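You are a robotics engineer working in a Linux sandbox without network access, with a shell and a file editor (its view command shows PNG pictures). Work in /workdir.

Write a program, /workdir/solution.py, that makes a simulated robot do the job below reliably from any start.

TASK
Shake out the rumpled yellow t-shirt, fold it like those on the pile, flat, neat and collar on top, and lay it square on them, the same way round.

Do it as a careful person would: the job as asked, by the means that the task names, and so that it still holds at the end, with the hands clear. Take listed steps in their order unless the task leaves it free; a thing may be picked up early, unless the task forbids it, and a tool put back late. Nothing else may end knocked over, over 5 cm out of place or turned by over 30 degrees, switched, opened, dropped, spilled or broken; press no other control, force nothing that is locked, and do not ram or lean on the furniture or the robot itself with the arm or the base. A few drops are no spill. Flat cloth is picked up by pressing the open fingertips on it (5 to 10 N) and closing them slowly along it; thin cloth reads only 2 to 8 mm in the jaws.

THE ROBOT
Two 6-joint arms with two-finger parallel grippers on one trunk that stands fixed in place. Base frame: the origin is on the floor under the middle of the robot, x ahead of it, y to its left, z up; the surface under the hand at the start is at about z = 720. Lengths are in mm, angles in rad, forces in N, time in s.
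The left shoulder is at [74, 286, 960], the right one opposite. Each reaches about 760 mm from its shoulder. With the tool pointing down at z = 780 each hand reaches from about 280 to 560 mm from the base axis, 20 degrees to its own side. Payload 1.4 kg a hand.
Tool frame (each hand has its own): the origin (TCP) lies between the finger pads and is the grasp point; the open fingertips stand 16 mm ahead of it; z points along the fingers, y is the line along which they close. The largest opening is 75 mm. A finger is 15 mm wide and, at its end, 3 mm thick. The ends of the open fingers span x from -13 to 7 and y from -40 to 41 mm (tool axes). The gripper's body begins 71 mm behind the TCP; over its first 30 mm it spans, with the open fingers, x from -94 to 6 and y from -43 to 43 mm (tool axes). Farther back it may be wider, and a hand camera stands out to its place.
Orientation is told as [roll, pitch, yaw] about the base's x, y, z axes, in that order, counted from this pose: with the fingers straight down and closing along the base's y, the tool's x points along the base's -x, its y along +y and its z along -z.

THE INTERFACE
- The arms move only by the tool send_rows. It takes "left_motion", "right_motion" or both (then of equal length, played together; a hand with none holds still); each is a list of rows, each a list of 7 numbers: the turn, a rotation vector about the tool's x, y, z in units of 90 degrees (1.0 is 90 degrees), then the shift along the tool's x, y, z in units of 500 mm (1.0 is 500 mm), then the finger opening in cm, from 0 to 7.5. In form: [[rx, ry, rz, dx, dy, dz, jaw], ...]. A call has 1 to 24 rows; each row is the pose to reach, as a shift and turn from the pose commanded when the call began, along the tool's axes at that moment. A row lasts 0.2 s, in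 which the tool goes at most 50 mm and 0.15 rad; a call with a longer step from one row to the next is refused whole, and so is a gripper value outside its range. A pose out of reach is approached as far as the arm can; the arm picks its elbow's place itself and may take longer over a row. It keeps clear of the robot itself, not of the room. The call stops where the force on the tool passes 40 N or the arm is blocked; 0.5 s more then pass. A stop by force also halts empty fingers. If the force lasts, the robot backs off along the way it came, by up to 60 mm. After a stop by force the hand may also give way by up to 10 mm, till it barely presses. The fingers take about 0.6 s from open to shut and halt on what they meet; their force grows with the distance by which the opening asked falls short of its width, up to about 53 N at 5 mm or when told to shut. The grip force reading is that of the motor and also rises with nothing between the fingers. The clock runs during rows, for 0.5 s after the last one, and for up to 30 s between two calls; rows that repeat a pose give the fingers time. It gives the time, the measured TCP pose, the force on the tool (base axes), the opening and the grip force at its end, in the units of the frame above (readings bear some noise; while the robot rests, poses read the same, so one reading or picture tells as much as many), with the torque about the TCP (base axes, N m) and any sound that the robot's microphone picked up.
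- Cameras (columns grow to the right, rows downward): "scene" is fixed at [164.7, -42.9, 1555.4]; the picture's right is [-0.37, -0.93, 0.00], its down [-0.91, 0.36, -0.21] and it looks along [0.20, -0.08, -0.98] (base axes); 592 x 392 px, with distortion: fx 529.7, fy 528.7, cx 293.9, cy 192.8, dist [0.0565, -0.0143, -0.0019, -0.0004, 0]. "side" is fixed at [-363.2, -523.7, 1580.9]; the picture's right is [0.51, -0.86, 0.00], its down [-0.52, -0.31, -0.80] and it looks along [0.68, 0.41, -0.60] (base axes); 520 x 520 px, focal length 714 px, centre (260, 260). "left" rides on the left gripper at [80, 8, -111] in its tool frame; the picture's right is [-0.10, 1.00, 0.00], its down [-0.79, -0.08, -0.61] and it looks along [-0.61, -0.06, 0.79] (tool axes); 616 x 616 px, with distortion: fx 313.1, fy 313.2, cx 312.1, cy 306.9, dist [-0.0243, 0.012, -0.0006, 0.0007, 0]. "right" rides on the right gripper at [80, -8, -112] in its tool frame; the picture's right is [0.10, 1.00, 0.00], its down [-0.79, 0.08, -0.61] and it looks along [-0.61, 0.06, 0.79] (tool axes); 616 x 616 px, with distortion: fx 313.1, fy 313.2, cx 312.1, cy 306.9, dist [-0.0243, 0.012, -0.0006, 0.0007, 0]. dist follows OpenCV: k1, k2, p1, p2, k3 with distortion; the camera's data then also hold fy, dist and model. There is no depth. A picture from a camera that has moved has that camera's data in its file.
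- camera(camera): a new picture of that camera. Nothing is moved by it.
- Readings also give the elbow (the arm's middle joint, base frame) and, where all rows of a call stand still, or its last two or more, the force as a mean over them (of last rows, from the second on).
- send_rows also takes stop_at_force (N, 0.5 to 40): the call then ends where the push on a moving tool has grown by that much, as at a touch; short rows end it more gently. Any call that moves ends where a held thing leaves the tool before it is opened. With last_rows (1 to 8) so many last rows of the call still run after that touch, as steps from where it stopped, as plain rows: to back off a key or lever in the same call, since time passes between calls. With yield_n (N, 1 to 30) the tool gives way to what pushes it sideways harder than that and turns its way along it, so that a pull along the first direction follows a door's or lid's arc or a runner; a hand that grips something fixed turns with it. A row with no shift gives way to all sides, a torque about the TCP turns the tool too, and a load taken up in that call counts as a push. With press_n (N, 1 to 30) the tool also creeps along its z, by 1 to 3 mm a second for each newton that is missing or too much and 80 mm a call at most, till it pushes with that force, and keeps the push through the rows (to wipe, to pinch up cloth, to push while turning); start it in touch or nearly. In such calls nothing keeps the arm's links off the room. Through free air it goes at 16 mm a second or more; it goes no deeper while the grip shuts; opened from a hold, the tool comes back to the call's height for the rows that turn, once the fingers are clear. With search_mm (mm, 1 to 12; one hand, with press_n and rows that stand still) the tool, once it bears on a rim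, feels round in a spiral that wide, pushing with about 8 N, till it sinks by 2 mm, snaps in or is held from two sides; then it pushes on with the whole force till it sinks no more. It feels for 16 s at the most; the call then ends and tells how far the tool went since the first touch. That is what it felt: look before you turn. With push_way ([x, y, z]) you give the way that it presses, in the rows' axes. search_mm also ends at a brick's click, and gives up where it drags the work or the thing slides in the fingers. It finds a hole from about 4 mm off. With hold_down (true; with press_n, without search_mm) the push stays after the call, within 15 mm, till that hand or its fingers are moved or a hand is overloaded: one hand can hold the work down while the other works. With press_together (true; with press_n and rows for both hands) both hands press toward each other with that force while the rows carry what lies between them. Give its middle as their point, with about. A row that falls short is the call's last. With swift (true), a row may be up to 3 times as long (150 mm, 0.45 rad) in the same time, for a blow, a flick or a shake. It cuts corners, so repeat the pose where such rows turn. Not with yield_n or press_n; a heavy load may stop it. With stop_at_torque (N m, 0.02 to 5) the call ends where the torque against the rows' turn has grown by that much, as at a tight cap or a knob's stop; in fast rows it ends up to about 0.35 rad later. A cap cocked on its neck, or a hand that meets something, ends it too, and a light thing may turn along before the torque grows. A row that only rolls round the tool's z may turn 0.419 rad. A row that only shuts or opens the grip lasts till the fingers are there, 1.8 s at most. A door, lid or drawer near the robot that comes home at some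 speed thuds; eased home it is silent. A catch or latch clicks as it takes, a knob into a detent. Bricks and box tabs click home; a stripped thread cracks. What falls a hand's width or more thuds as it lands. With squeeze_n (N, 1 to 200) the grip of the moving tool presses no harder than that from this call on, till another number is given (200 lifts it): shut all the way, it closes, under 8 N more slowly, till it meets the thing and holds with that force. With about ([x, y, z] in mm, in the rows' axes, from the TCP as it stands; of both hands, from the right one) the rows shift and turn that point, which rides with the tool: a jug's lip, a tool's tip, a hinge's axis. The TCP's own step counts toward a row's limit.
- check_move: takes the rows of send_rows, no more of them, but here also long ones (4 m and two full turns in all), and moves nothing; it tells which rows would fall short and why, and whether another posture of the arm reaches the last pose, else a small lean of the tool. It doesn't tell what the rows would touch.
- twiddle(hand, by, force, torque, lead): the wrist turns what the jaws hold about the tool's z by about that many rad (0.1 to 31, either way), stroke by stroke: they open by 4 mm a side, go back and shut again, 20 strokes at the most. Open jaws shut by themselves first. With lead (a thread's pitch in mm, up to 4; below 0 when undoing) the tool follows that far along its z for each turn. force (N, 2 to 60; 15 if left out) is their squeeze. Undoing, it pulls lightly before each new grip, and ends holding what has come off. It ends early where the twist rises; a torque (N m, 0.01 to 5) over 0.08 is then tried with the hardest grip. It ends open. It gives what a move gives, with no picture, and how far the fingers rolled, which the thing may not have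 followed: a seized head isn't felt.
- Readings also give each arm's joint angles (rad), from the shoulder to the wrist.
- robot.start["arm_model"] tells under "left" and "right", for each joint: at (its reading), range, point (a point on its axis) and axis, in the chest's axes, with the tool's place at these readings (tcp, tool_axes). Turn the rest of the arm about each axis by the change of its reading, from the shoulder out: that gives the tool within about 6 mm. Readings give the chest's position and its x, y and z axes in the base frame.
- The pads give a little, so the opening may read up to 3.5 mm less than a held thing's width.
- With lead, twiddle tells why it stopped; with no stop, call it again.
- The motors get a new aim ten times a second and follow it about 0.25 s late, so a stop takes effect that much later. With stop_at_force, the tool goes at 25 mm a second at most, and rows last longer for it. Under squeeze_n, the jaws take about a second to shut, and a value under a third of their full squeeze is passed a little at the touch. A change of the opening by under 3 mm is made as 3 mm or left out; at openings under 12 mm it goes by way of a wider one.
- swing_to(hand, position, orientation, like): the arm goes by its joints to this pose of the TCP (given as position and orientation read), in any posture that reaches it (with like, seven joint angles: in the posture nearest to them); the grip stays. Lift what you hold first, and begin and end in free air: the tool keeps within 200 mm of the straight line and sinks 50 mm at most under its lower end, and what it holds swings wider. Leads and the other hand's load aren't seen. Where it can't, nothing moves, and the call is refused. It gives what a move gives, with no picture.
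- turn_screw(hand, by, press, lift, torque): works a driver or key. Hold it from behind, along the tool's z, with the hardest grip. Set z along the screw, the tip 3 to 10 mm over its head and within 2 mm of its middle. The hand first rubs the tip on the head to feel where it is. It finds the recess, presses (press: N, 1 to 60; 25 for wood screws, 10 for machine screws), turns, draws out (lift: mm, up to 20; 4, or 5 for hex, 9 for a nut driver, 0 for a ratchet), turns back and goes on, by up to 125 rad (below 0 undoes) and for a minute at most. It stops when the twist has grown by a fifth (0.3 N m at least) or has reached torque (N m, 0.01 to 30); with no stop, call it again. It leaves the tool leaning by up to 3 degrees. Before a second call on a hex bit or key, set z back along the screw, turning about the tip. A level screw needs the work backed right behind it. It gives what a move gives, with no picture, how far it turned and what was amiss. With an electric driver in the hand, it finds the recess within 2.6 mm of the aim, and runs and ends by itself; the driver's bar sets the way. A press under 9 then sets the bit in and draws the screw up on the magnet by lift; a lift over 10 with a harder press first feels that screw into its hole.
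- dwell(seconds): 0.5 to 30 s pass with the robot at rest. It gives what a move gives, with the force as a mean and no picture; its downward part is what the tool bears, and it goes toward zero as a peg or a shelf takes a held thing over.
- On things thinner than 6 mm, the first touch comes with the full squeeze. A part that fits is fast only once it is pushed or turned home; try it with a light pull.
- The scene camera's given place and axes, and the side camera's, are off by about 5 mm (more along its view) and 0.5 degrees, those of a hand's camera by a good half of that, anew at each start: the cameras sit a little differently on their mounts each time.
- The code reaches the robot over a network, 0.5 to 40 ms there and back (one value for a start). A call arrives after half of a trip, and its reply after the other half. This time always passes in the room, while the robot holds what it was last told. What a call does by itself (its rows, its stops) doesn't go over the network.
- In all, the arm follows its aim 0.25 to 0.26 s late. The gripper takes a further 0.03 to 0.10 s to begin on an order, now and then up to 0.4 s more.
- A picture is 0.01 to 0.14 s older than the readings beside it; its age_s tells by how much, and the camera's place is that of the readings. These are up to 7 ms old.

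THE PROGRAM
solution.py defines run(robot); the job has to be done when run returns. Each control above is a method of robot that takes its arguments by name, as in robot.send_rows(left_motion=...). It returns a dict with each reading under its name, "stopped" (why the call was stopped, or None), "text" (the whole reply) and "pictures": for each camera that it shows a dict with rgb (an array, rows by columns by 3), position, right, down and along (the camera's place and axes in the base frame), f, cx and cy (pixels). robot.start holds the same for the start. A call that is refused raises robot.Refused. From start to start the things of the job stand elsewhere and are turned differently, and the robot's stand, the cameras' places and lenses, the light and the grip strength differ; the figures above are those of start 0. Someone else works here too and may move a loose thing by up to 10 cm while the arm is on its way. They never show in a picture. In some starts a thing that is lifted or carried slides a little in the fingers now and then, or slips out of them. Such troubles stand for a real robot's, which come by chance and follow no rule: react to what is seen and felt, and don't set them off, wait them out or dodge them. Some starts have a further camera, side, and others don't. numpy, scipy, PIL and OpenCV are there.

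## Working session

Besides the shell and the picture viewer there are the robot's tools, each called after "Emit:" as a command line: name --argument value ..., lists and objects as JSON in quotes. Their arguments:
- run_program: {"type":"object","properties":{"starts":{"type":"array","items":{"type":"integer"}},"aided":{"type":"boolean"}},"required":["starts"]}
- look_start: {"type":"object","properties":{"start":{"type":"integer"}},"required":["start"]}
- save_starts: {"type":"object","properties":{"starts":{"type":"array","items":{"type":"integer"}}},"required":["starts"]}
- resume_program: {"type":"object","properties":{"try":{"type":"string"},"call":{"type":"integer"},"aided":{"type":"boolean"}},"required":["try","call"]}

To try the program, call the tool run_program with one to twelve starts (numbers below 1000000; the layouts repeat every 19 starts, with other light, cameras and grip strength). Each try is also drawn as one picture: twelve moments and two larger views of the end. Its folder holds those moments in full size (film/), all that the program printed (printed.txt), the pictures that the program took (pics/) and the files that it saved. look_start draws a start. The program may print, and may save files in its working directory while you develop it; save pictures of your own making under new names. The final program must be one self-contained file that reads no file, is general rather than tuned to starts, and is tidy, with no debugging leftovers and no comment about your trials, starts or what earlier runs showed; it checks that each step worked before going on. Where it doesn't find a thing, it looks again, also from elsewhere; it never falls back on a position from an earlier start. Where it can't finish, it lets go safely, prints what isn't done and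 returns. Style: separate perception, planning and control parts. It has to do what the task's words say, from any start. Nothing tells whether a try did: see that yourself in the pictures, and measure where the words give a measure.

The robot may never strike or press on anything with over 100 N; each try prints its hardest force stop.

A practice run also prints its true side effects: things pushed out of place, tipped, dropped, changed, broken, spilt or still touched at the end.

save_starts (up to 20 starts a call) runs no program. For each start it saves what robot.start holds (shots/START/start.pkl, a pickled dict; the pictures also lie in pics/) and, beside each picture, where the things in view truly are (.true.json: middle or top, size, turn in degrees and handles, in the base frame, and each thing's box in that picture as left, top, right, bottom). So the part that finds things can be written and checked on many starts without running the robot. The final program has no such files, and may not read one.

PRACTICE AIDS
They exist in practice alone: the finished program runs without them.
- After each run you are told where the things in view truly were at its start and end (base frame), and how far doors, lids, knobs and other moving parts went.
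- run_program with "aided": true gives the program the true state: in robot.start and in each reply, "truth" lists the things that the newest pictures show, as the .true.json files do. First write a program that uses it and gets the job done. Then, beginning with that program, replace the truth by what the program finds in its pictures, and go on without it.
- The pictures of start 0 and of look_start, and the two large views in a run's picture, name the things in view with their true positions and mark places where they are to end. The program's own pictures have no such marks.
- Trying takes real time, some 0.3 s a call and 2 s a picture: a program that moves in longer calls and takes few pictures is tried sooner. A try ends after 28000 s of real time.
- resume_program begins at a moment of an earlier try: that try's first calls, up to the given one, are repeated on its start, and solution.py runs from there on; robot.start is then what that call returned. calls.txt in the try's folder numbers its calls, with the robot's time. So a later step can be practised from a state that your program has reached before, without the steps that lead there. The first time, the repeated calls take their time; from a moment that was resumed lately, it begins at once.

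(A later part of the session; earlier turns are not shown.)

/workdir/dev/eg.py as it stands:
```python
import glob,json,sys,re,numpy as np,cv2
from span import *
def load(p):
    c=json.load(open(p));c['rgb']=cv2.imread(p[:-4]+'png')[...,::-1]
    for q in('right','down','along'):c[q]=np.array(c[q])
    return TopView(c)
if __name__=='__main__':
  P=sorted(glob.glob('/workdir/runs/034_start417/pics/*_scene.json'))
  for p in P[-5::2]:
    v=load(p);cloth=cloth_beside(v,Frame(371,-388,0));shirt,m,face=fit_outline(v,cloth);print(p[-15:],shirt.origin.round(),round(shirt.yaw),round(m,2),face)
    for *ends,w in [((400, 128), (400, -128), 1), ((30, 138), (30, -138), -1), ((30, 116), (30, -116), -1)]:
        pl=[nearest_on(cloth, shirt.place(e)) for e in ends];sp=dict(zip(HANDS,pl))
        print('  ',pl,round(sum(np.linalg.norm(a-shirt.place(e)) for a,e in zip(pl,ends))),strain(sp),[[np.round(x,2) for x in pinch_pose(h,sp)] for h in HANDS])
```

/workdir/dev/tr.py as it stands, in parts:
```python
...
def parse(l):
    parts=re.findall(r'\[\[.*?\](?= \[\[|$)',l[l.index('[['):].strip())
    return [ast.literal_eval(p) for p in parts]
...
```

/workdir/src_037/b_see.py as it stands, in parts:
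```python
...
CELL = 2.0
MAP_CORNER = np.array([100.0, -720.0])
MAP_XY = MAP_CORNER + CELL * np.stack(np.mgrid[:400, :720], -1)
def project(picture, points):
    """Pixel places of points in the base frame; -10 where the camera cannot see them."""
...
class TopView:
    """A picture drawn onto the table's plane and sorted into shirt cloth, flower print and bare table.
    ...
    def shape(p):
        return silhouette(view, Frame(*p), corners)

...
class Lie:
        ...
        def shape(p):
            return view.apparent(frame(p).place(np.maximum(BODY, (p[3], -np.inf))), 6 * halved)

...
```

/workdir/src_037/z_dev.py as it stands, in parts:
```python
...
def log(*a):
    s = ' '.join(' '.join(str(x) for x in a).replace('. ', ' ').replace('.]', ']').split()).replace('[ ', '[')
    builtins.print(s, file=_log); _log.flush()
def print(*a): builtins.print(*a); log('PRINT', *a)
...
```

```bash
cd /workdir/src; cat d_arms.py
```

```text
# ------------------------------------------------------------------- control

CLOTH_WIDTH, TWO_LAYERS = 1.2, 5.7
ROWS_AHEAD_OF_FINGERS = 240
NO_ERROR = (np.zeros(3), 0, np.zeros(2))


def point(xy, height):
    return np.r_[xy, TABLE_Z + height]


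class Arms:
    """Both arms: remembers what was commanded and turns planned poses into rows.

    A hand's error is how it truly stands against its readings; it is made up for until the hand lets go or parks.
    """

    def __init__(self, robot):
        self.robot, self.reply = robot, robot.start
        self.command = {hand: self.measured(hand) for hand in HANDS}
        self.jaw = {hand: min(self.width(hand), 75) * (self.width(hand) > 14) for hand in HANDS}
        self.error = {hand: NO_ERROR for hand in HANDS}
        self.holding = set()

    def measured(self, hand):
        axes = Rotation.from_euler("xyz", self.reply[hand + "_orientation"]).as_matrix() @ FINGERS_DOWN
        return np.array(self.reply[hand + "_position"], float), axes

    def width(self, hand):
        return self.reply[hand + "_grip_width"]

    def layers(self, hand):
        """How many layers of the shirt the shut fingers hold; the pads give under the grip's force."""
        thickness = self.width(hand) + self.reply[hand + "_finger_force"] / 30
        return 0 if self.width(hand) < CLOTH_WIDTH else 1 + (thickness > TWO_LAYERS)

    def state(self, hand):
        """The (tip, yaw, lean) that the hand was sent to."""
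        tcp, axes = self.command[hand]
        return [a + b for a, b in zip((tcp + TIP_AHEAD * axes[:, 2], *yaw_and_lean(axes)), self.error[hand])]

    def tip(self, hand):
        """Where the fingertips have got to."""
        tcp, axes = self.measured(hand)
        return tcp + TIP_AHEAD * axes[:, 2] + self.error[hand][0]

    def lag(self, hand):
        """How far the fingertips are from where they were sent."""
        return self.tip(hand) - self.state(hand)[0]

    def settle(self):
        """Waits for the hands, which come to rest later than the motors that give the readings."""
        self.reply = self.robot.dwell(seconds=0.8)

    def look(self, camera="scene"):
        if camera in HANDS:
            self.settle()
        return TopView(self.robot.camera(camera=camera)["pictures"][camera], ROWS_AHEAD_OF_FINGERS * (camera in HANDS))

    def rows(self, hand, poses):
        tcp, axes = self.command[hand]
        return [np.r_[Rotation.from_matrix(axes.T @ turned).as_rotvec() / (np.pi / 2),
                      axes.T @ (place - tcp) / 500, self.jaw[hand] / 10].tolist() for place, turned in poses]

    def send(self, poses, options):
        """Sends one call's rows; returns the hands that ended far from their last pose."""
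        try:
            self.reply = self.robot.send_rows(**{hand + "_motion": self.rows(hand, poses[hand]) for hand in poses}, **options)
        except self.robot.Refused as refusal:
            raise Failed(f"a move was refused: {refusal}") from refusal
        lagging = [hand for hand in poses if np.linalg.norm(self.measured(hand)[0] - poses[hand][-1][0]) > 35]
        for hand in poses:
            cut_short = self.reply["stopped"] or "short" in self.reply["text"] or hand in lagging
            self.command[hand] = self.measured(hand) if cut_short else poses[hand][-1]
        return lagging

    def in_free_air(self, hand):
        return self.tip(hand)[2] > TABLE_Z + 140 and np.linalg.norm(self.reply[hand + "_wrist_force"]) < 12

    def play(self, poses, pace=1.0, pressing=False, **options):
        """Runs through the poses; fails if the arms are stopped, end far off or lose the cloth.

        A stop in free air, after which no force is left, may come from the joints: the rest is then run once more slowly.
        """
        poses = subdivided(self.command, poses, pace)
        for first in range(0, len(next(iter(poses.values()))), 24):
            part = {hand: poses[hand][first:first + 24] for hand in poses}
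            lagging = self.send(part, options)
            if any(self.width(hand) < CLOTH_WIDTH / 2 for hand in self.holding):
                raise Failed("the cloth slipped from the fingers")
            if self.reply["stopped"] and pace == 1 and all(map(self.in_free_air, poses)):
                done = first + np.argmin(sum(np.linalg.norm([p - self.command[hand][0] for p, _ in part[hand]], axis=1) for hand in part))
                return self.play({hand: poses[hand][done:] for hand in poses}, pace=0.5)
            if self.reply["stopped"]:
                raise Failed(f"the arms were stopped: {self.reply['stopped']}")
            if lagging and not pressing:
                raise Failed(f"the {lagging[0]} hand did not get to its place")

    def move(self, ways, step=48, level=False):
        """Leads each hand through its list of (tip, yaw, lean), step mm to the row."""
        def aim(hand, pose):
            return [np.subtract(a, b) for a, b in zip(pose, self.error[hand])]

        self.play(plan_poses({hand: aim(hand, self.state(hand)) for hand in ways},
                             {hand: [aim(hand, pose) for pose in way] for hand, way in ways.items()}, step, level))

    def shifted(self, hand, *shifts):
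        """Way points at these shifts from where the hand is, turned as it is."""
        tip, yaw, lean = self.state(hand)
        return [(tip + shift, yaw, lean) for shift in shifts]

    def set_jaws(self, hands, opening):
        self.jaw.update({hand: opening for hand in hands})
        self.holding -= set(hands)
        self.play({hand: [self.command[hand]] for hand in hands})

    def press(self, hand, force):
        """Lowers the hand until it bears on what is under it."""
        down = (self.command[hand][1].T @ [0, 0, -1]).tolist()
        for _ in range(3):
            self.play({hand: [self.command[hand]] * 4}, pressing=True, press_n=force, push_way=down)
            if self.reply[hand + "_wrist_force"][2] > 0.4 * force:
                return

    def trust_height(self, hand, share=1.0):
        """Takes over a share of the read height, so that the next move makes up for the arm's sag."""
        tcp, axes = self.command[hand]
        self.command[hand] = (tcp + [0, 0, share * (self.measured(hand)[0][2] - tcp[2])], axes)

    def rise(self, hand, height):
        """Lifts the hand after a press, and takes over the height that the press has left it at."""
        tcp, axes = self.command[hand]
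        self.play({hand: [(tcp + [0, 0, height * share], axes) for share in (1 / 3, 2 / 3, 1)]}, pressing=True)
        self.trust_height(hand)

    def hover(self, hand, xy, yaw, lean=(0, 0), opening=50, height=4):
        """Brings the open hand over a place where it is to pinch."""
        self.jaw[hand] = opening
        lean = feasible_lean(hand, point(xy, height), yaw, lean, level=True)
        self.move({hand: [(point(xy, height + 45), yaw, lean)]})

    def pinch(self, hand, xy, yaw, lean=(0, 0), opening=50, height=4, retreat=(0, 0), layers=1):
        """Presses the open fingertips on the cloth, closes them and lifts a little; each new try is further by retreat."""
        for attempt in range(3):
            place = xy + attempt * np.asarray(retreat)
            if self.jaw[hand] != opening or np.linalg.norm(self.state(hand)[0] - point(place, height + 45)) > 3:
                self.hover(hand, place, yaw, lean, opening, height)
            self.move({hand: [(point(place, height), yaw, lean)]}, step=12, level=True)
            self.press(hand, 10)
            self.set_jaws([hand], 0)
            self.rise(hand, 24)
            if self.layers(hand) >= layers:
                self.holding.add(hand)
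                return
            self.set_jaws([hand], opening)
        raise Failed(f"the {hand} hand could not pinch the cloth")

    def pat(self, hand, xy, yaw, height):
        """Presses the open fingertips lightly on what lies at about this height, and lifts them again."""
        self.hover(hand, xy, yaw, opening=60, height=height + 11)
        self.move({hand: [(point(xy, height), yaw, (0, 0))]}, step=25)
        self.press(hand, 8)
        self.rise(hand, 45)

    def let_go(self, hands, way_out):
        """Opens, draws the fingers out of the cloth along way_out and parks."""
        self.set_jaws(hands, 30)
        self.error.update({hand: NO_ERROR for hand in hands})
        out = np.asarray(way_out)
        self.move({hand: self.shifted(hand, np.r_[14 * out, 10], np.r_[18 * out + [0, 8 * SIDE[hand]], 80]) + [parked(hand)]
                   for hand in hands})

    def park(self, hands=HANDS):
        """Takes the hands up and aside, out of the scene camera's view of the work."""
        self.error.update({hand: NO_ERROR for hand in hands})
        away = [hand for hand in hands if np.linalg.norm(self.state(hand)[0] - parked(hand)[0]) > 20]
        if away:
            self.move({hand: self.shifted(hand, [0, 0, max(0, 840 - self.state(hand)[0][2])]) + [parked(hand)] for hand in away})

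    def withdraw(self):
        """Lets go of whatever is held, low over the table, parts the hands and parks them as far as they can go."""
        held, self.holding = [hand for hand in HANDS if hand in self.holding], set()
        with contextlib.suppress(Failed):
            if held:
                x, _, z = np.mean([self.state(hand)[0] for hand in held], 0)
                self.move({hand: self.shifted(hand, [np.clip(x, 330, 500) - x, 0, min(0, TABLE_Z + 110 - z)]) for hand in held}, step=35)
        with contextlib.suppress(Failed):
            self.set_jaws(HANDS, 50)
        for hand in 2 * HANDS:
            with contextlib.suppress(Failed):
                if abs(self.state(hand)[0][1]) < 300:
                    self.move({hand: self.shifted(hand, [0, 60 * SIDE[hand], 40])})
        for hand in 2 * HANDS:
            with contextlib.suppress(Failed):
                self.park([hand])


def parked(hand):
    return np.array([330.0, 420 * SIDE[hand], 885]), 20 * SIDE[hand], (0, 0)
```

```bash
cd /workdir/src; cat e_job.py
```

```text
# ---------------------------------------------------------- planning: the job

SHAKE = [(45, 0), (-45, -15), (45, 0), (-45, -15), (45, 0), (0, 0)]
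HANG_HEIGHT = 430
LAY_WAY = [(0.5, 205), (0.85, 60), (1, 22)]
HALF_LINE = {"left": (209, 142), "right": (216, -142)}
HALF_WAY = [(0, 225), (0.22, 160), (0.57, 80), (0.78, 35), (1, 18)]
NEAR_INSET = 48
PINCH_V = (-95, -92)
TENSION, TAUT_LAG = 16, 19
LIFT = (90, 190)
SKEW = (24, -16)
END = (-73, -50)
RISE = [(-5, 226), (-100, 257)]
DESCENT = [(-25, 193), (38, 169), (122, 160)]
RETURN = [(58, 145), (9, 100), (-32, 55)]
AIM = (5, 7, -2)
CARRY_LEANS = ((-7, 6), (0, -32))
END_LEANS = ((-12, 26), (4, -16))
PATS = [(-85, -48), (-85, 48), (-15, 48), (55, 48), (55, -48), (-15, -48)]
PILE_GAP = 165
PUSH_LEAN, PUSH_HEIGHT, PUSH_DRIFT = 4, 9, 12
TOLERANCES = (1.0, 1.2, np.inf)
MOST_STEPS = 36


def pinch_pose(hand, spots):
    """The yaw and lean for a hand's pinch, and how awkward they are; the pinches are later turned to lie across the robot."""
    turn = wrapped(bearing(spots["left"] - spots["right"]) - 90) if len(spots) == 2 else 0
    tip, poses = point(spots[hand], 4), []
    for twist in (0, -30, 30, -60, 60):
        yaw = np.clip(turn / 2, -35, 35) - 30 * SIDE[hand] + twist
        lean, axes = feasible_lean(hand, tip, yaw, (0, 0), level=True), attitude(yaw, np.zeros(2))
        possible = np.hypot(*lean) < 32 and pose_margin(hand, tip, attitude(yaw, lean)) >= 0 and abs(arm_margin(hand, tip, axes)[1]) < 1.9
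        poses.append((yaw, lean, np.hypot(*lean) / 300 + abs(twist) / 500 if possible else np.inf))
        if poses[0][2] == 0:
            break
    return min(poses, key=lambda pose: pose[2])


def strain(spots):
    """How awkward pinches at these places are; infinite if they cannot be made or leave the arms no room."""
    if len(spots) == 1:
        return pinch_pose(*spots, spots)[2]
    ahead, aside = spots["left"] - spots["right"]
    if aside < -0.25 * abs(ahead) or np.hypot(ahead, aside) < 215:
        return np.inf
    poses = {hand: pinch_pose(hand, spots) for hand in HANDS}
    wrists = [spots[hand] + 230 * np.sin(np.radians(poses[hand][1])) for hand in HANDS]
    if np.linalg.norm(wrists[0] - wrists[1]) < 225:
        return np.inf
    return 0.1 * abs(ahead) / np.hypot(ahead, aside) + sum(pose[2] for pose in poses.values())


def edge_grasp(view, cloth, usable):
    """If the shirt lies about open: two pinches on an edge, the way to lay it front up, and how long it will hang."""
    if cloth.sum() < 0.6 * raster(OUTLINE + (200, 0)).sum():
        return None
    shirt, misfit, face = fit_outline(view, cloth)
    if misfit > 0.3:
        return None
    edges = [((400, 128), (400, -128), 1, 0), ((30, 138), (30, -138), -1, 0.05), ((30, 116), (30, -116), -1, 0.2)]
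    edges += [((u, side * 138), (395, side * 128), None, 0.4 + u / 500 + 0.8 * heading(shirt.yaw)[1] ** 2)
              for side in (1, -1) for u in (30, 90)]
    grasps = []
    for *ends, wanted_way, cost in edges:
        places = [nearest_on(usable, shirt.place(end)) for end in ends]
        cost += sum(np.linalg.norm(place - shirt.place(end)) for place, end in zip(places, ends)) / 100
        for left, right in (places, places[::-1]):
            way = -face * int(np.sign(Frame(*right, bearing(left - right) - 90).local(shirt.at(MIDDLE_U))[0]))
            spots = {"left": left, "right": right}
            if wanted_way in (None, way):
                grasps.append((cost + strain(spots), spots, way, 470 if wanted_way else 310))
    cost, *grasp = min(grasps, key=lambda grasp: grasp[0])
    return grasp if cost < 1.5 else None


def corner_grasp(cloth, held_last):
    """Pinches at the hem's or other pointed corners, two if there is room, and not just those that were held last."""
    def again(*spots):
        return 2 * all(any(np.linalg.norm(spot - last) < 90 for last in held_last) for spot in spots)

    corners = corners_of(cloth)
    grasps = [(1.5 + again(spot) + strain({hand: spot}) - pointed, {hand: spot}) for spot, pointed in corners for hand in HANDS]
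    grasps += [(4, {hand: nearest_on(cloth, np.array([400, 150 * SIDE[hand]]))}) for hand in HANDS]
    for (left, left_pointed), (right, right_pointed) in itertools.permutations(corners, 2):
        spots = {"left": left, "right": right}
        grasps.append((again(left, right) + strain(spots) - left_pointed - right_pointed - 2 * hem_likeness(cloth, left, right), spots))
    return min(grasps, key=lambda grasp: grasp[0])[1]


def next_stretch(pile, goal, way):
    """The pile's frame after the next push, and how far from the middle of its side to push it."""
    ahead, aside = goal.origin - pile.origin
    stretches = np.ceil(abs(aside) / 135)
    aside /= stretches
    ahead = np.clip(ahead / max(stretches - 0.6, 1), -0.7 * abs(aside), 0.7 * abs(aside))
    turn = np.clip(wrapped(goal.yaw - pile.yaw), -0.1 * abs(aside), 0.1 * abs(aside))
    end = Frame(*(pile.origin + (ahead, aside)), pile.yaw + turn)
    du, dv = pile.moved(0, 0, turn / 2).local(end.origin)
    return end, np.clip((way * 80 ** 2 * np.radians(turn) - PILE_WIDTH / 2 * du) / abs(dv), -60, 60)


def pushing_pose(pile, way, offset, gap, height):
    """The right hand's pose beside the pile, for a push to the left (way 1) or right (way -1)."""
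    return point(pile.at(offset, -way * (PILE_WIDTH / 2 + gap)), height), pile.yaw - 93 * way, -way * PUSH_LEAN * pile.axes[1]


class Job:
    def __init__(self, robot):
        self.arms = Arms(robot)
        self.home = self.pile = None
        self.pile_corners = PILE_CORNERS
        self.nearest = 235
        self.held_last, self.missed, self.hand_errors = [], [], {}
        self.on_pile = self.fetched = False
        self.folds = 0

    # Looking

    def find_pile(self):
        """Looks for the pile with the right hand's camera, from one place after another."""
        near = [] if self.pile is None else [self.pile.origin + [-40, -30]]
        for xy in near + [(330, -420), (330, -280), (420, -520), (450, -330), (330, -120)]:
            self.arms.move({"right": [(point(xy, 165), -20, (0, 0))]})
            view = self.arms.look("right")
            fits = [(*fit_pile(view, patch), flower_place(view, patch, PILE_HEIGHT)) for patch in view.large_patches()]
            piles = [pile for pile, misfit, seen, flower in fits if misfit < 0.1 and seen > 0.4 and abs(pile.yaw) < 35
                     and flower is not None and np.linalg.norm(pile.local(flower)) < 45]
            if piles:
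                self.pile = min(piles, key=lambda pile: pile.origin[1])
                return
        raise Failed("the pile was not found")

    def sight_pile(self, way):
        """Measures the pile from close by, with the hand over the side on which it pushes."""
        for _ in range(3):
            self.arms.move({"right": [pushing_pose(self.pile, way, 0, 28, 95)]})
            view = self.arms.look("right")
            pile, misfit, seen = fit_pile(view, view.patch_near(self.pile.origin), self.pile_corners, self.pile)
            if misfit > 0.35 or seen < 0.12:
                raise Failed("the pile was not seen from close by")
            off, self.pile = np.linalg.norm(pile.origin - self.pile.origin), pile
            if off < 35:
                return

    def refine_pile(self, view):
        """Measures the pile in the scene's view, against which the hands' errors are known."""
        self.pile = Frame(*(self.pile.origin + self.arms.error["right"][0][:2]), self.pile.yaw)
        pile, _, seen = fit_pile(view, view.cloth, expected=self.pile)
        if seen > 0.7 and np.linalg.norm(pile.origin - self.pile.origin) < 50:
            self.pile = pile

    def see_shirt(self):
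        """The scene's view with the hands aside, and the cloth that lies beside the pile in it."""
        self.arms.park()
        view = self.arms.look()
        self.nearest = max(235, view.table_start() + 40)
        return view, cloth_beside(view, self.pile)

    def approach(self, cloth, pinches):
        """Looks at each pinch (place, yaw) with its hand's camera to learn the hand's error; the first hand stays there."""
        arms = self.arms
        for hand in reversed(pinches):
            arms.park()
            arms.hover(hand, *pinches[hand], opening=75, height=95)
            self.hand_errors[hand] = hand_error(cloth, arms.look(hand), arms.tip(hand), self.pile) or NO_ERROR
        if has_moved(cloth, arms.look()):
            raise Failed("the shirt has been moved")
        arms.error.update(self.hand_errors)

    # Spreading

    def stretch(self, x, y, half):
        """Takes the hands apart until the cloth between them is taut; returns half of their distance."""
        for half in np.arange(half, 290, 16):
            self.arms.move({hand: [(point((x, y + SIDE[hand] * half), HANG_HEIGHT), -30 * SIDE[hand], (0, 0))] for hand in HANDS})
            reached = (self.arms.tip("left")[1] - self.arms.tip("right")[1]) / 2
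            if reached < half - 11:
                return reached + 2
        return half

    def hang_and_lay(self, spots, way, length=420, taut=True):
        """Lifts what is pinched at the spots, shakes it and lays its length down moving ahead (way 1) or back (way -1)."""
        arms = self.arms
        half = np.linalg.norm(np.ptp(list(spots.values()), axis=0)) / 2
        y = np.clip(self.pile.origin[1] + 400, -50, 90)
        slant, toe_in = 0.7 * (len(spots) == 1 and not self.fetched), 30 * (half > 120)

        def carry(stages, step):
            arms.move({hand: [(point((x, y + SIDE[hand] * (half + slant * max(470 - x, -40))), z), -toe_in * SIDE[hand], (0, 0)) for x, z in stages]
                       for hand in spots}, step=step)

        arms.move({hand: arms.shifted(hand, [0, 0, 130]) for hand in spots})
        carry([(430, HANG_HEIGHT)], 45)
        self.on_pile, self.pile_corners = False, PILE_CORNERS
        if len(spots) == 2 and not taut:
            half = self.stretch(430, y, min(half, 260))
        start = self.nearest if way > 0 else min(self.nearest + 405, 670)
        end = self.nearest + max(177 + way * length / 2, 0)
        carry([(430 + dx, HANG_HEIGHT + dz) for dx, dz in SHAKE] + [(start, HANG_HEIGHT)], 48)
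        carry([(start + share * (end - start), height) for share, height in LAY_WAY], 38)
        self.held_last, self.missed = [arms.tip(hand)[:2] for hand in spots], []
        arms.let_go(list(spots), (way, 0))

    def spread(self, view, cloth):
        """Opens a rumpled or wrongly turned shirt by one more step."""
        usable = cloth & (MAP_XY[..., 0] > self.nearest - 50)
        for spot in self.missed:
            usable &= np.linalg.norm(MAP_XY - spot, axis=-1) > 35
        if usable.sum() * CELL ** 2 < 3000:
            raise Failed("no part of the shirt is left to take it by")
        grasp = edge_grasp(view, cloth, usable)
        spots, way, length = grasp or (corner_grasp(usable, self.held_last), -1, 420)
        self.missed += spots.values()
        pinches = {hand: (spots[hand], pinch_pose(hand, spots)[0]) for hand in sorted(spots, key=lambda hand: -spots[hand][0])}
        self.approach(cloth, pinches)
        for hand in pinches:
            self.arms.pinch(hand, *pinches[hand], opening=40, height=10)
        self.hang_and_lay(spots, way, length, taut=grasp is not None)

    def unpack(self):
        """Takes the folded shirt off the pile by its shoulders."""
        spots = {hand: self.pile.at(72, 66 * SIDE[hand]) for hand in HANDS}
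        self.arms.error.update(self.hand_errors)
        for hand in HANDS:
            self.arms.pinch(hand, spots[hand], 0, opening=34, height=PACKET_HEIGHT + 8, retreat=-20 * self.pile.axes[0])
        self.hang_and_lay(spots, 1, 330)

    # Folding

    def shake_and_halve(self, lie, cloth):
        """Lifts the shirt by its half line, shakes it out and lays it down with the hem half under."""
        arms, line = self.arms, lie.frame.moved(np.mean([u for u, _ in HALF_LINE.values()]))
        where = {hand: (lie.frame.at(*HALF_LINE[hand]), line.yaw - 90 * SIDE[hand]) for hand in HANDS}
        self.approach(cloth, where)
        for hand in HANDS:
            arms.pinch(hand, *where[hand], opening=45, retreat=-5 * SIDE[hand] * line.axes[1])
        half = np.linalg.norm(arms.state("left")[0] - arms.state("right")[0]) / 2 + 3

        def carry(stages, step):
            arms.move({hand: [(point(frame.at(0, SIDE[hand] * half), height), frame.yaw - 90 * SIDE[hand], (0, 0))
                              for frame, height in stages] for hand in HANDS}, step=step)

        out = Frame(640, np.clip((self.home or self.pile).origin[1] + 530, 60, 100), 0)
        length = 640 - max(272, self.nearest + 10)
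        shake = [(out.moved(-110), 310), (out.moved(-130), 275)] * 3
        carry([(line, 120), (Frame(465, line.origin[1], 0), 275)] + shake + [(out, 270)], 45)
        carry([(out.moved(-share * length), height) for share, height in HALF_WAY], 28)
        arms.settle()
        arms.let_go(HANDS, (-1, 0))

    def take_crease(self, view, cloth, lie):
        """Pinches the right fold line, its near end with the left hand; returns the (u, v) that each hand is to hold."""
        arms, shirt = self.arms, lie.frame
        near, far = shirt.at(lie.near_edge + NEAR_INSET, PINCH_V[0]), shirt.at(np.clip(2 * lie.near_edge - 18, 388, 410), PINCH_V[1])
        self.approach(cloth, {"right": (far, shirt.yaw), "left": (near, shirt.yaw)})
        self.refine_pile(view)
        arms.pinch("right", far, shirt.yaw, opening=50, height=8, retreat=-7 * shirt.axes[0])
        arms.move({"right": [(point(arms.state("right")[0][:2], 22), shirt.yaw, (4, -44))]}, step=30)
        arms.pinch("left", near, shirt.yaw, -6 * shirt.axes[0], opening=52, height=8, retreat=7 * shirt.axes[0], layers=2)
        return np.array([shirt.local(arms.tip(hand)[:2]) - (SIDE[hand] * TENSION / 2, 0) for hand in HANDS])

    def carry_crease(self, stages, step):
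        """Moves the hands through stages of (frame, (u, v) of each hand, height, lean of each hand)."""
        self.arms.move({hand: [(point(frame.place(uv[i]), height), frame.yaw, leans[i]) for frame, uv, height, leans in stages]
                        for i, hand in enumerate(HANDS)}, step=step)

    def fold_sides(self, view, cloth, lie):
        """Lifts the shirt by its right fold line and lays it to and fro on the pile, which turns both sides under."""
        arms, held = self.arms, self.take_crease(view, cloth, lie)
        goal = self.pile.moved(*AIM).moved(-(lie.near_edge + COLLAR_U) / 2)
        self.on_pile = True

        def over_pile(way, skew, leans, ahead=(0, 0)):
            return [(goal, np.c_[held[:, 0] + ahead, np.add(skew, v)], PILE_HEIGHT + height, leans) for v, height in way]

        self.carry_crease([(lie.frame, held + (0, 20), height, CARRY_LEANS) for height in LIFT] + over_pile(RISE, SKEW, CARRY_LEANS), 32)
        arms.settle()
        self.peek()
        # The taut crease is a ruler: more lag means that the left hand, far from its own side, stands nearer than it reads.
        excess = np.clip(arms.lag("left")[0] - arms.lag("right")[0] - TAUT_LAG, -8, 22)
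        high, low = excess * np.array([[1.25, 0.35], [0.85, 0.35]])
        self.carry_crease(over_pile(RISE[-1:] + DESCENT[:1], SKEW, CARRY_LEANS, high) + over_pile(DESCENT[1:], SKEW, CARRY_LEANS, low), 22)
        self.peek()
        end = np.add(END, (0, -6 * (arms.layers("right") < 2)))
        shift = end - end.mean()
        self.carry_crease(over_pile(RETURN[:1], 0.5 * np.array(SKEW), CARRY_LEANS, low) + over_pile(RETURN[1:2], 0.3 * shift, CARRY_LEANS, low)
                          + over_pile(RETURN[2:], 0.8 * shift, END_LEANS, low) + over_pile([(0, 26)], end, END_LEANS, low), 22)
        arms.settle()
        for hand in ("right", "left"):
            arms.let_go([hand], -goal.axes[1])

    def peek(self):
        pass

    def flatten(self):
        """Pats the folded shirt flat."""
        self.arms.error["right"] = self.hand_errors["right"]
        for uv in PATS:
            self.arms.pat("right", self.pile.at(*uv), self.pile.yaw, PACKET_HEIGHT + 10)

    def check_packet(self):
        """Whether the shirt lies neatly enough on the pile to be left there; each new fold is judged more mildly."""
        self.arms.park()
        packet = Packet(self.arms.look(), self.pile)
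        fault = max(packet.faults, key=packet.faults.get)
        self.pile_corners, self.folds = packet.corners, self.folds + 1
        if packet.faults[fault] > 1:
            print(f"Fold {self.folds} is not quite neat: {fault}")
        return packet.faults[fault] <= TOLERANCES[self.folds - 1]

    # Sliding the pile

    def push(self, way, end, offset):
        """Pushes the pile by its lower shirt, and keeps the fingertips just over the table by their readings."""
        arms, start = self.arms, self.pile
        arms.move({"right": [pushing_pose(start, way, offset, 28, z) for z in (70, PUSH_HEIGHT + 5)]}, step=40)
        arms.trust_height("right", 0.5)
        arms.move({"right": [pushing_pose(start, way, offset, 4, PUSH_HEIGHT)]}, step=15)
        count = int(np.linalg.norm(end.origin - start.origin) / 50) + 1
        for share in np.arange(1, count + 1) / count:
            arms.trust_height("right", 0.7)
            self.pile = Frame(*(start.origin + share * (end.origin - start.origin)), start.yaw + share * (end.yaw - start.yaw))
            arms.move({"right": [pushing_pose(self.pile, way, offset, 0, PUSH_HEIGHT)]}, step=20)
        arms.move({"right": [pushing_pose(end, way, offset, 28, z) for z in (PUSH_HEIGHT + 5, 70)]}, step=40)

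    def slide_pile(self, goal):
        """Pushes the pile sideways to the goal, and measures it after each stretch."""
        way = int(np.sign(goal.origin[1] - self.pile.origin[1]))
        self.arms.jaw["right"] = 75
        for _ in range(6):
            self.sight_pile(way)
            if way * (goal.origin[1] - self.pile.origin[1]) < 18:
                return
            self.push(way, *next_stretch(self.pile, goal, way))
        raise Failed("the pile does not slide")

    def fetch_pile(self, lie):
        """Notes the pile's place as it will be seen on the way back, and slides it up to the shirt."""
        if self.home is None:
            self.arms.jaw["right"] = 75
            self.sight_pile(-1)
            self.home = self.pile
        self.fetched = True
        self.slide_pile(Frame(np.clip(self.home.origin[0], 375, 400), lie.frame.at(325, -PILE_GAP - PILE_WIDTH / 2)[1], 0))

    def return_pile(self):
        """Slides the pile back to where it stood."""
        self.slide_pile(self.home.moved(-PUSH_DRIFT))
        if np.linalg.norm(self.pile.origin - self.home.origin) > 40:
            raise Failed("the pile is not back in its place")
        self.fetched = False

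    # The whole

    def advance(self):
        """Does the step that the shirt's lie calls for; tells whether the shirt now lies folded on the pile."""
        view, cloth = self.see_shirt()
        if cloth is None and not self.on_pile:
            raise Failed("the shirt was not found")
        lie = None if self.on_pile else read_lie(view, cloth)
        straight = lie is not None and abs(lie.frame.yaw) < 20
        if cloth is None:
            self.unpack()
        elif straight and lie.halved:
            if lie.frame.local(self.pile.origin)[1] > -PILE_GAP - PILE_WIDTH / 2 - 45:
                self.fold_sides(view, cloth, lie)
                self.attempt(self.flatten)
                return self.check_packet()
            self.fetch_pile(lie)
        elif self.fetched and not self.on_pile:
            self.return_pile()
        elif straight:
            self.shake_and_halve(lie, cloth)
        else:
            self.spread(view, cloth)
        return False

    def attempt(self, step):
        """Does a step; where it fails, lets go and clears the hands away."""
        try:
            return step()
        except Failed as trouble:
            print("Trouble:", trouble)
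            self.arms.withdraw()
            return False

    def do(self):
        self.arms.park()
        self.find_pile()
        if not any(self.attempt(self.advance) for _ in range(MOST_STEPS)):
            print("Not done: the shirt is not folded on the pile")
        for _ in range(3):
            if self.fetched:
                self.attempt(self.return_pile)
        if self.fetched:
            print("Not done: the pile is not back in its place")
        self.arms.park()


def run(robot):
    job = Job(robot)
    try:
        job.do()
    except Failed as trouble:
        print("Not done:", trouble)
        job.arms.withdraw()
```

```bash
cd /workdir/dev; cat tr.py | head -50; python3 tr.py '037_*'; python3 ck.py '037_*' 5 300
```

```text
import glob,re,sys,ast,numpy as np
# tr.py run : truth of halved lie and of packet in the pile's frame
def parse(l):
    parts=re.findall(r'\[\[.*?\](?= \[\[|$)',l[l.index('[['):].strip())
    return [ast.literal_eval(p) for p in parts]
for r in [] if __name__!="__main__" else sorted(glob.glob('/workdir/runs/'+sys.argv[1]),key=lambda r:(r.split('_start')[0],int(r.split('start')[-1]))):
    L=open(r+'/log.txt').read().split('\n');s=int(r.split('start')[-1]);tag=re.search(r"'TAG': '(\w+)'",L[0]);tag=tag[1] if tag else ''
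    o=f'{s} L{s%19:<2} {tag:2}'
    for i,l in enumerate(L):
        if l.startswith('PIC') and ' scene ' in l and 'Lie1' in L[i+1]:
            try:
                sh=parse(l)[0];c=np.array(sh[2])[:,:2];n=np.array(sh[3])[:2];a=np.radians(float(re.search(r'F\(.*?,.*?,(.*?)\)',L[i+1])[1]))
                R=np.array([[np.cos(a),np.sin(a)],[-np.sin(a),np.cos(a)]]);q=(c-n)@R.T
                o+=f' H yaw{np.degrees(a):+.0f} hem {q[0,0]:+.0f},{q[1,0]:+.0f} v{(q[0,1]+q[1,1])/2:+.0f} e{L[i+1].split(" e")[1][:3]}'
            except Exception as e: pass
            break
    for l in L:
        if l.startswith('PIC') and ' scene ' in l and ("check_packet" in l or "patted" in l):
            try: sh,p=parse(l)[:2]
            except Exception: continue
            a=np.radians(p[1]+90);R=np.array([[np.cos(a),np.sin(a)],[-np.sin(a),np.cos(a)]]);f=lambda x:((np.array(x)[...,:2]-p[0][:2])@R.T).round().astype(int).tolist()
            o+=f' | c{f(sh[0])} z{sh[1]} neck{f(sh[3])} {f(sh[2])}'.replace(', ',',')
    print(o)
418 L0  A  H yaw-0 hem -39,-26 v+13 e207 | c[-1,6] z813 neck[118,11] [[73,11],[83,-13],[12,44],[57,0]] | c[-1,6] z804 neck[119,11] [[73,13],[84,-13],[12,44],[54,2]]
419 L1  A  H yaw+0 hem -40,-21 v+17 e207 | c[-9,-1] z807 neck[109,-3] [[74,1],[80,-31],[-8,30],[55,-5]] | c[-9,-1] z802 neck[109,0] [[74,3],[80,-30],[-9,31],[54,-5]]
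421 L3  A  H yaw+2 hem -35,-36 v+24 e212 | c[-9,-1] z799 neck[103,13] [[76,-24],[75,-38],[-9,19],[77,10]] | c[-10,-1] z795 neck[104,13] [[76,-24],[74,-41],[-9,18],[77,10]]
424 L6  A  H yaw-2 hem -23,-43 v+11 e216 | c[-7,-15] z802 neck[104,-18] [[84,-12],[66,-38],[-17,0],[44,-3]] | c[-7,-16] z796 neck[107,-20] [[85,-10],[66,-40],[-16,-1],[44,-4]]
425 L7  A  H yaw-2 hem -30,-47 v+29 e213 | c[1,-12] z805 neck[115,-15] [[75,-24],[56,-74],[12,9],[64,-11]] | c[1,-12] z790 neck[116,-14] [[77,-22],[56,-75],[13,9],[63,-11]]
426 L8  A  H yaw-0 hem -26,-36 v+2 e211 | c[-4,9] z796 neck[112,5] [[77,31],[81,-6],[29,52],[57,-3]] | c[-4,9] z788 neck[113,4] [[77,32],[82,-6],[29,52],[57,-3]]
429 L11 A  H yaw+0 hem -37,-36 v+26 e213 | c[-1,-2] z806 neck[115,-2] [[77,-17],[78,-58],[12,17],[75,-11]] | c[-1,-2] z797 neck[117,-1] [[77,-16],[79,-56],[14,16],[73,-12]]
431 L13 A  H yaw+1 hem -37,-21 v+20 e213 | c[-14,3] z810 neck[100,-10] [[62,-5],[65,-15],[-23,37],[52,0]] | c[-14,3] z805 neck[102,-8] [[62,-4],[65,-15],[-24,37],[52,0]]
432 L14 A  H yaw+0 hem -33,-37 v+14 e213 | c[-15,2] z800 neck[107,6] [[61,-1],[55,-6],[-10,32],[51,18]] | c[-15,3] z790 neck[106,11] [[60,-1],[54,-6],[-11,34],[50,18]]
434 L16 A  H yaw-0 hem -56,-55 v+14 e200 | c[-21,6] z808 neck[105,19] [[17,-24],[21,22],[18,27],[41,24]] | c[-21,6] z806 neck[109,16] [[17,-23],[21,21],[17,26],[41,23]]
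474 L18 H  H yaw-25 hem +211,+210 v-205 e230
493 L18 H 
```

View /workdir/m1.png

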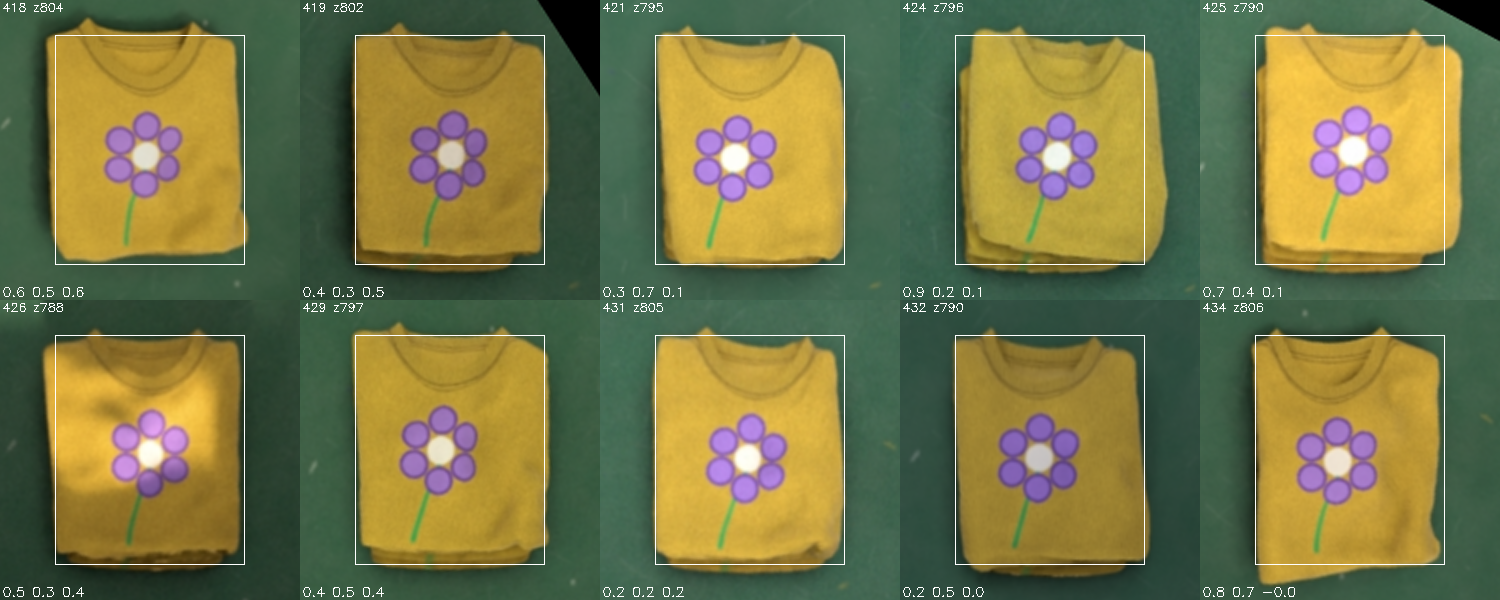

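```bash
cd /workdir/dev; ls ../shots | wc -l; cat > cov.py <<'E'
import sys,glob,pickle,json,numpy as np
sys.path.insert(0,'/workdir'); import importlib.util
src=''.join(open('/workdir/src/'+f).read() for f in ('a_head.py','b_see.py','c_reach.py','d_arms.py','e_job.py'))
exec(src)
rows=[]
for d in sorted(glob.glob('/workdir/shots/*'),key=lambda d:int(d.split('/')[-1])):
    s=int(d.split('/')[-1]); st=pickle.load(open(d+'/start.pkl','rb')); p=st['pictures']['scene']; H,W=p['rgb'].shape[:2]
    L=s%19
    py={0:-488,8:-488,11:-488,14:-488,13:-338,15:-338,16:-338,17:-288}.get(L,-388 if L in(1,3,6,10,18) else -438)
    px=421 if L in(4,8) else 471 if L in(11,16) else 371
    y=np.clip(py+530,60,100)
    def cov(x0,x1,y0,y1,z):
        g=np.stack(np.mgrid[x0:x1:5,y0:y1:5],-1).reshape(-1,2); q=project(p,np.c_[g,np.full(len(g),z)].astype(float))
        return ((q>2).all(1)&(q[:,0]<W-3)&(q[:,1]<H-3)).mean()
    fx=np.clip(px,375,400); fy=y-260
    rows.append((s,L,cov(fx-70,fx+45,fy-55,fy+55,786),cov(fx-130,fx+130,fy-110,fy+110,760),cov(280,530,y-230,y+230,725),cov(340,450,y-50,y+50,725),'side' in st['pictures']))
a=np.array(rows,float)
print(len(a)); 
for r in rows:
    if min(r[2:6])<0.8 or r[2]<1 or r[5]<1: print(r[0],'L%d'%r[1],'flowerOnPile %.2f pile %.2f halved %.2f flowerHalved %.2f'%r[2:6],r[6])
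E
python3 cov.py
```

```text
51
51
11 L11 flowerOnPile 1.00 pile 1.00 halved 0.51 flowerHalved 0.57 True
13 L13 flowerOnPile 0.97 pile 0.81 halved 1.00 flowerHalved 1.00 True
16 L16 flowerOnPile 0.80 pile 0.60 halved 0.98 flowerHalved 1.00 True
1002 L14 flowerOnPile 1.00 pile 1.00 halved 0.79 flowerHalved 1.00 True
2013 L18 flowerOnPile 0.99 pile 0.79 halved 1.00 flowerHalved 1.00 True
50001 L12 flowerOnPile 0.88 pile 0.68 halved 1.00 flowerHalved 1.00 True
```

```bash
cd /workdir/dev; cat > cov2.py <<'E'
import sys,glob,pickle,json,numpy as np
src=''.join(open('/workdir/src/'+f).read() for f in ('a_head.py','b_see.py','c_reach.py','d_arms.py','e_job.py'))
exec(src)
n=0;ims=[]
for d in sorted(glob.glob('/workdir/shots/*'),key=lambda d:int(d.split('/')[-1])):
    s=int(d.split('/')[-1]); st=pickle.load(open(d+'/start.pkl','rb')); p=st['pictures']['scene']; H,W=p['rgb'].shape[:2]
    n+='side' in st['pictures']
    q=project(p,np.dstack([MAP_XY,np.full(MAP_XY.shape[:2],723.)])); seen=(q>2).all(-1)&(q[...,0]<W-3)&(q[...,1]<H-3)
    if s in (11,13,16,1002,2013,50001,18,1918):
        for c in ('scene','side'):
            if c not in st['pictures']: ims.append(np.zeros((200,360,3),np.uint8)); continue
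            v=TopView(st['pictures'][c]); im=v.rgb.clip(0,255).astype(np.uint8).copy()
            for poly in ([(280,-150),(530,-150),(530,310),(280,310)],[(260,-280),(490,-280),(490,-90),(260,-90)]):
                cv2.polylines(im,[((np.array(poly)-MAP_CORNER)[:,::-1]/CELL).astype(np.int32)],True,(255,255,255),1)
            im=cv2.resize(im[::-1,::-1],(360,200),interpolation=cv2.INTER_AREA); cv2.putText(im,f'{s} {c}',(3,14),0,0.5,(255,255,255)); ims.append(im)
print(n)
g=np.vstack([np.hstack(ims[i:i+4]) for i in range(0,len(ims),4)]); cv2.imwrite('/workdir/m1.png',g[...,::-1])
E
python3 cov2.py
```

```text
51
```

View /workdir/m1.png

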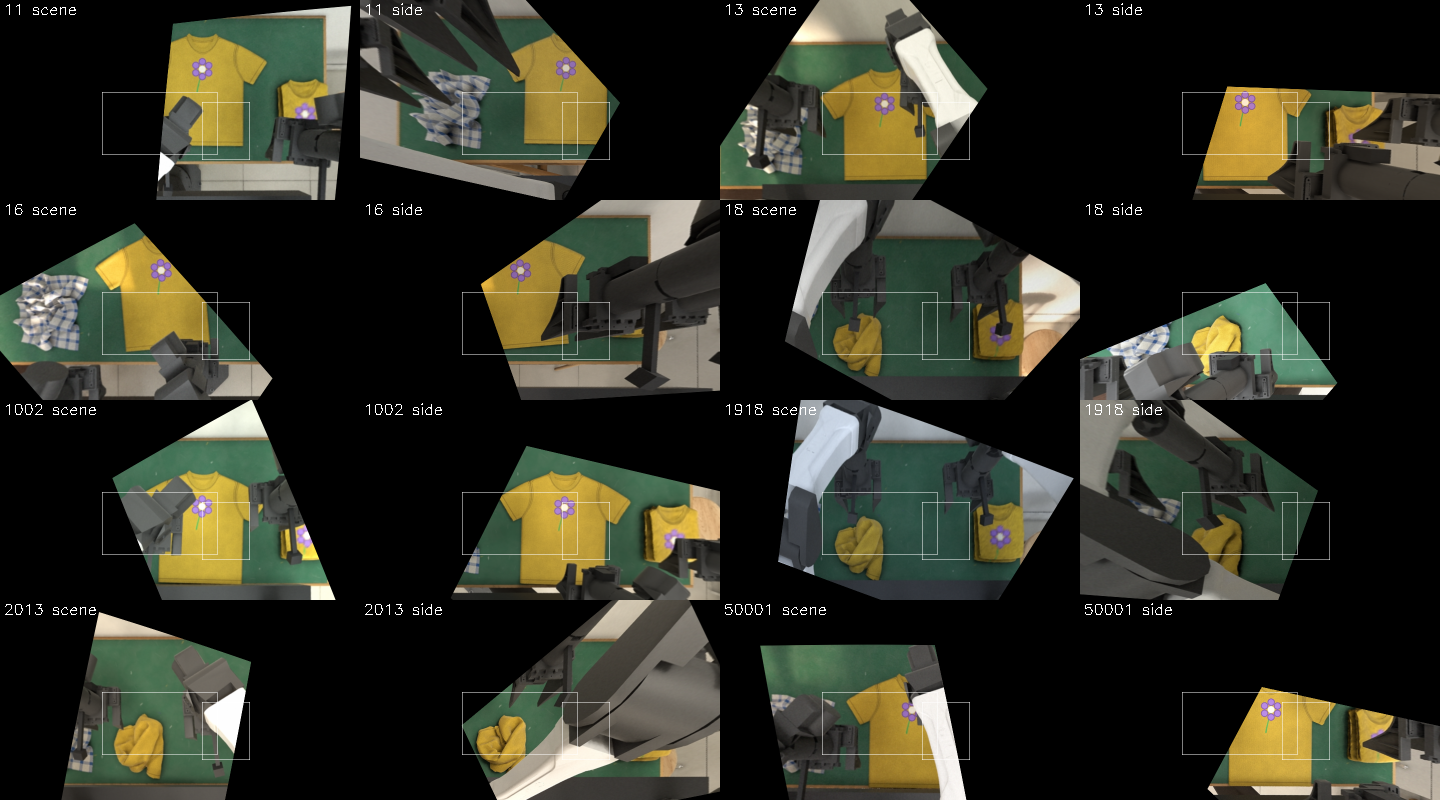

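```bash
cd /workdir/dev; ls ../runs/037_start418/pics | tail -22 | tr '\n' ' '; cat > sd.py <<'E'
import sys,glob,json,re,numpy as np,cv2
src=''.join(open('/workdir/src/'+f).read() for f in ('a_head.py','b_see.py'))
exec(src)
from tr import parse
ims=[]
for r in sorted(glob.glob('/workdir/runs/'+sys.argv[1])):
    L=open(r+'/log.txt').read().split('\n')
    ls=[l for l in L if l.startswith('PIC') and ' side ' in l and (' end ' in l or 'check_packet' in l)]
    fs=sorted(glob.glob(r+'/pics/*_side.png'))
    if len(ls)<2: continue
    best=None
    for l,f in zip(ls[-2:],fs[-2:]):
        try: sh,p=parse(l)[:2]
        except Exception: continue
        c=json.load(open(f[:-4]+'.json')); c={k:(np.array(v) if isinstance(v,list) else v) for k,v in c.items()}
        q=project(c,np.array([p[0][0],p[0][1],770.])); im=cv2.imread(f); H,W=im.shape[:2]
        if 30<q[0]<W-30 and 30<q[1]<H-30:
            d=np.linalg.norm(c['position']-[p[0][0],p[0][1],770]); s=c['f']*190/d
            M=np.array([[150/s,0,150-q[0]*150/s],[0,150/s,125-q[1]*150/s]]); o=cv2.warpAffine(im,M,(300,250),flags=cv2.INTER_CUBIC)
            cv2.putText(o,f"{r.split('start')[-1]} z{sh[1]}",(3,14),0,0.5,(255,255,255)); ims.append(o)
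while len(ims)%5: ims.append(np.zeros((250,300,3),np.uint8))
cv2.imwrite('/workdir/m1.png',np.vstack([np.hstack(ims[i:i+5]) for i in range(0,len(ims),5)]))
E
python3 sd.py '037_*'
```

```text
107_side.json 107_side.png 115_scene.json 115_scene.png 116_side.json 116_side.png 153_side.json 153_side.png 154_scene.json 154_scene.png 157_right.json 157_right.png 166_right.json 166_right.png 176_right.json 176_right.png 185_right.json 185_right.png 188_scene.json 188_scene.png 189_side.json 189_side.png 
```

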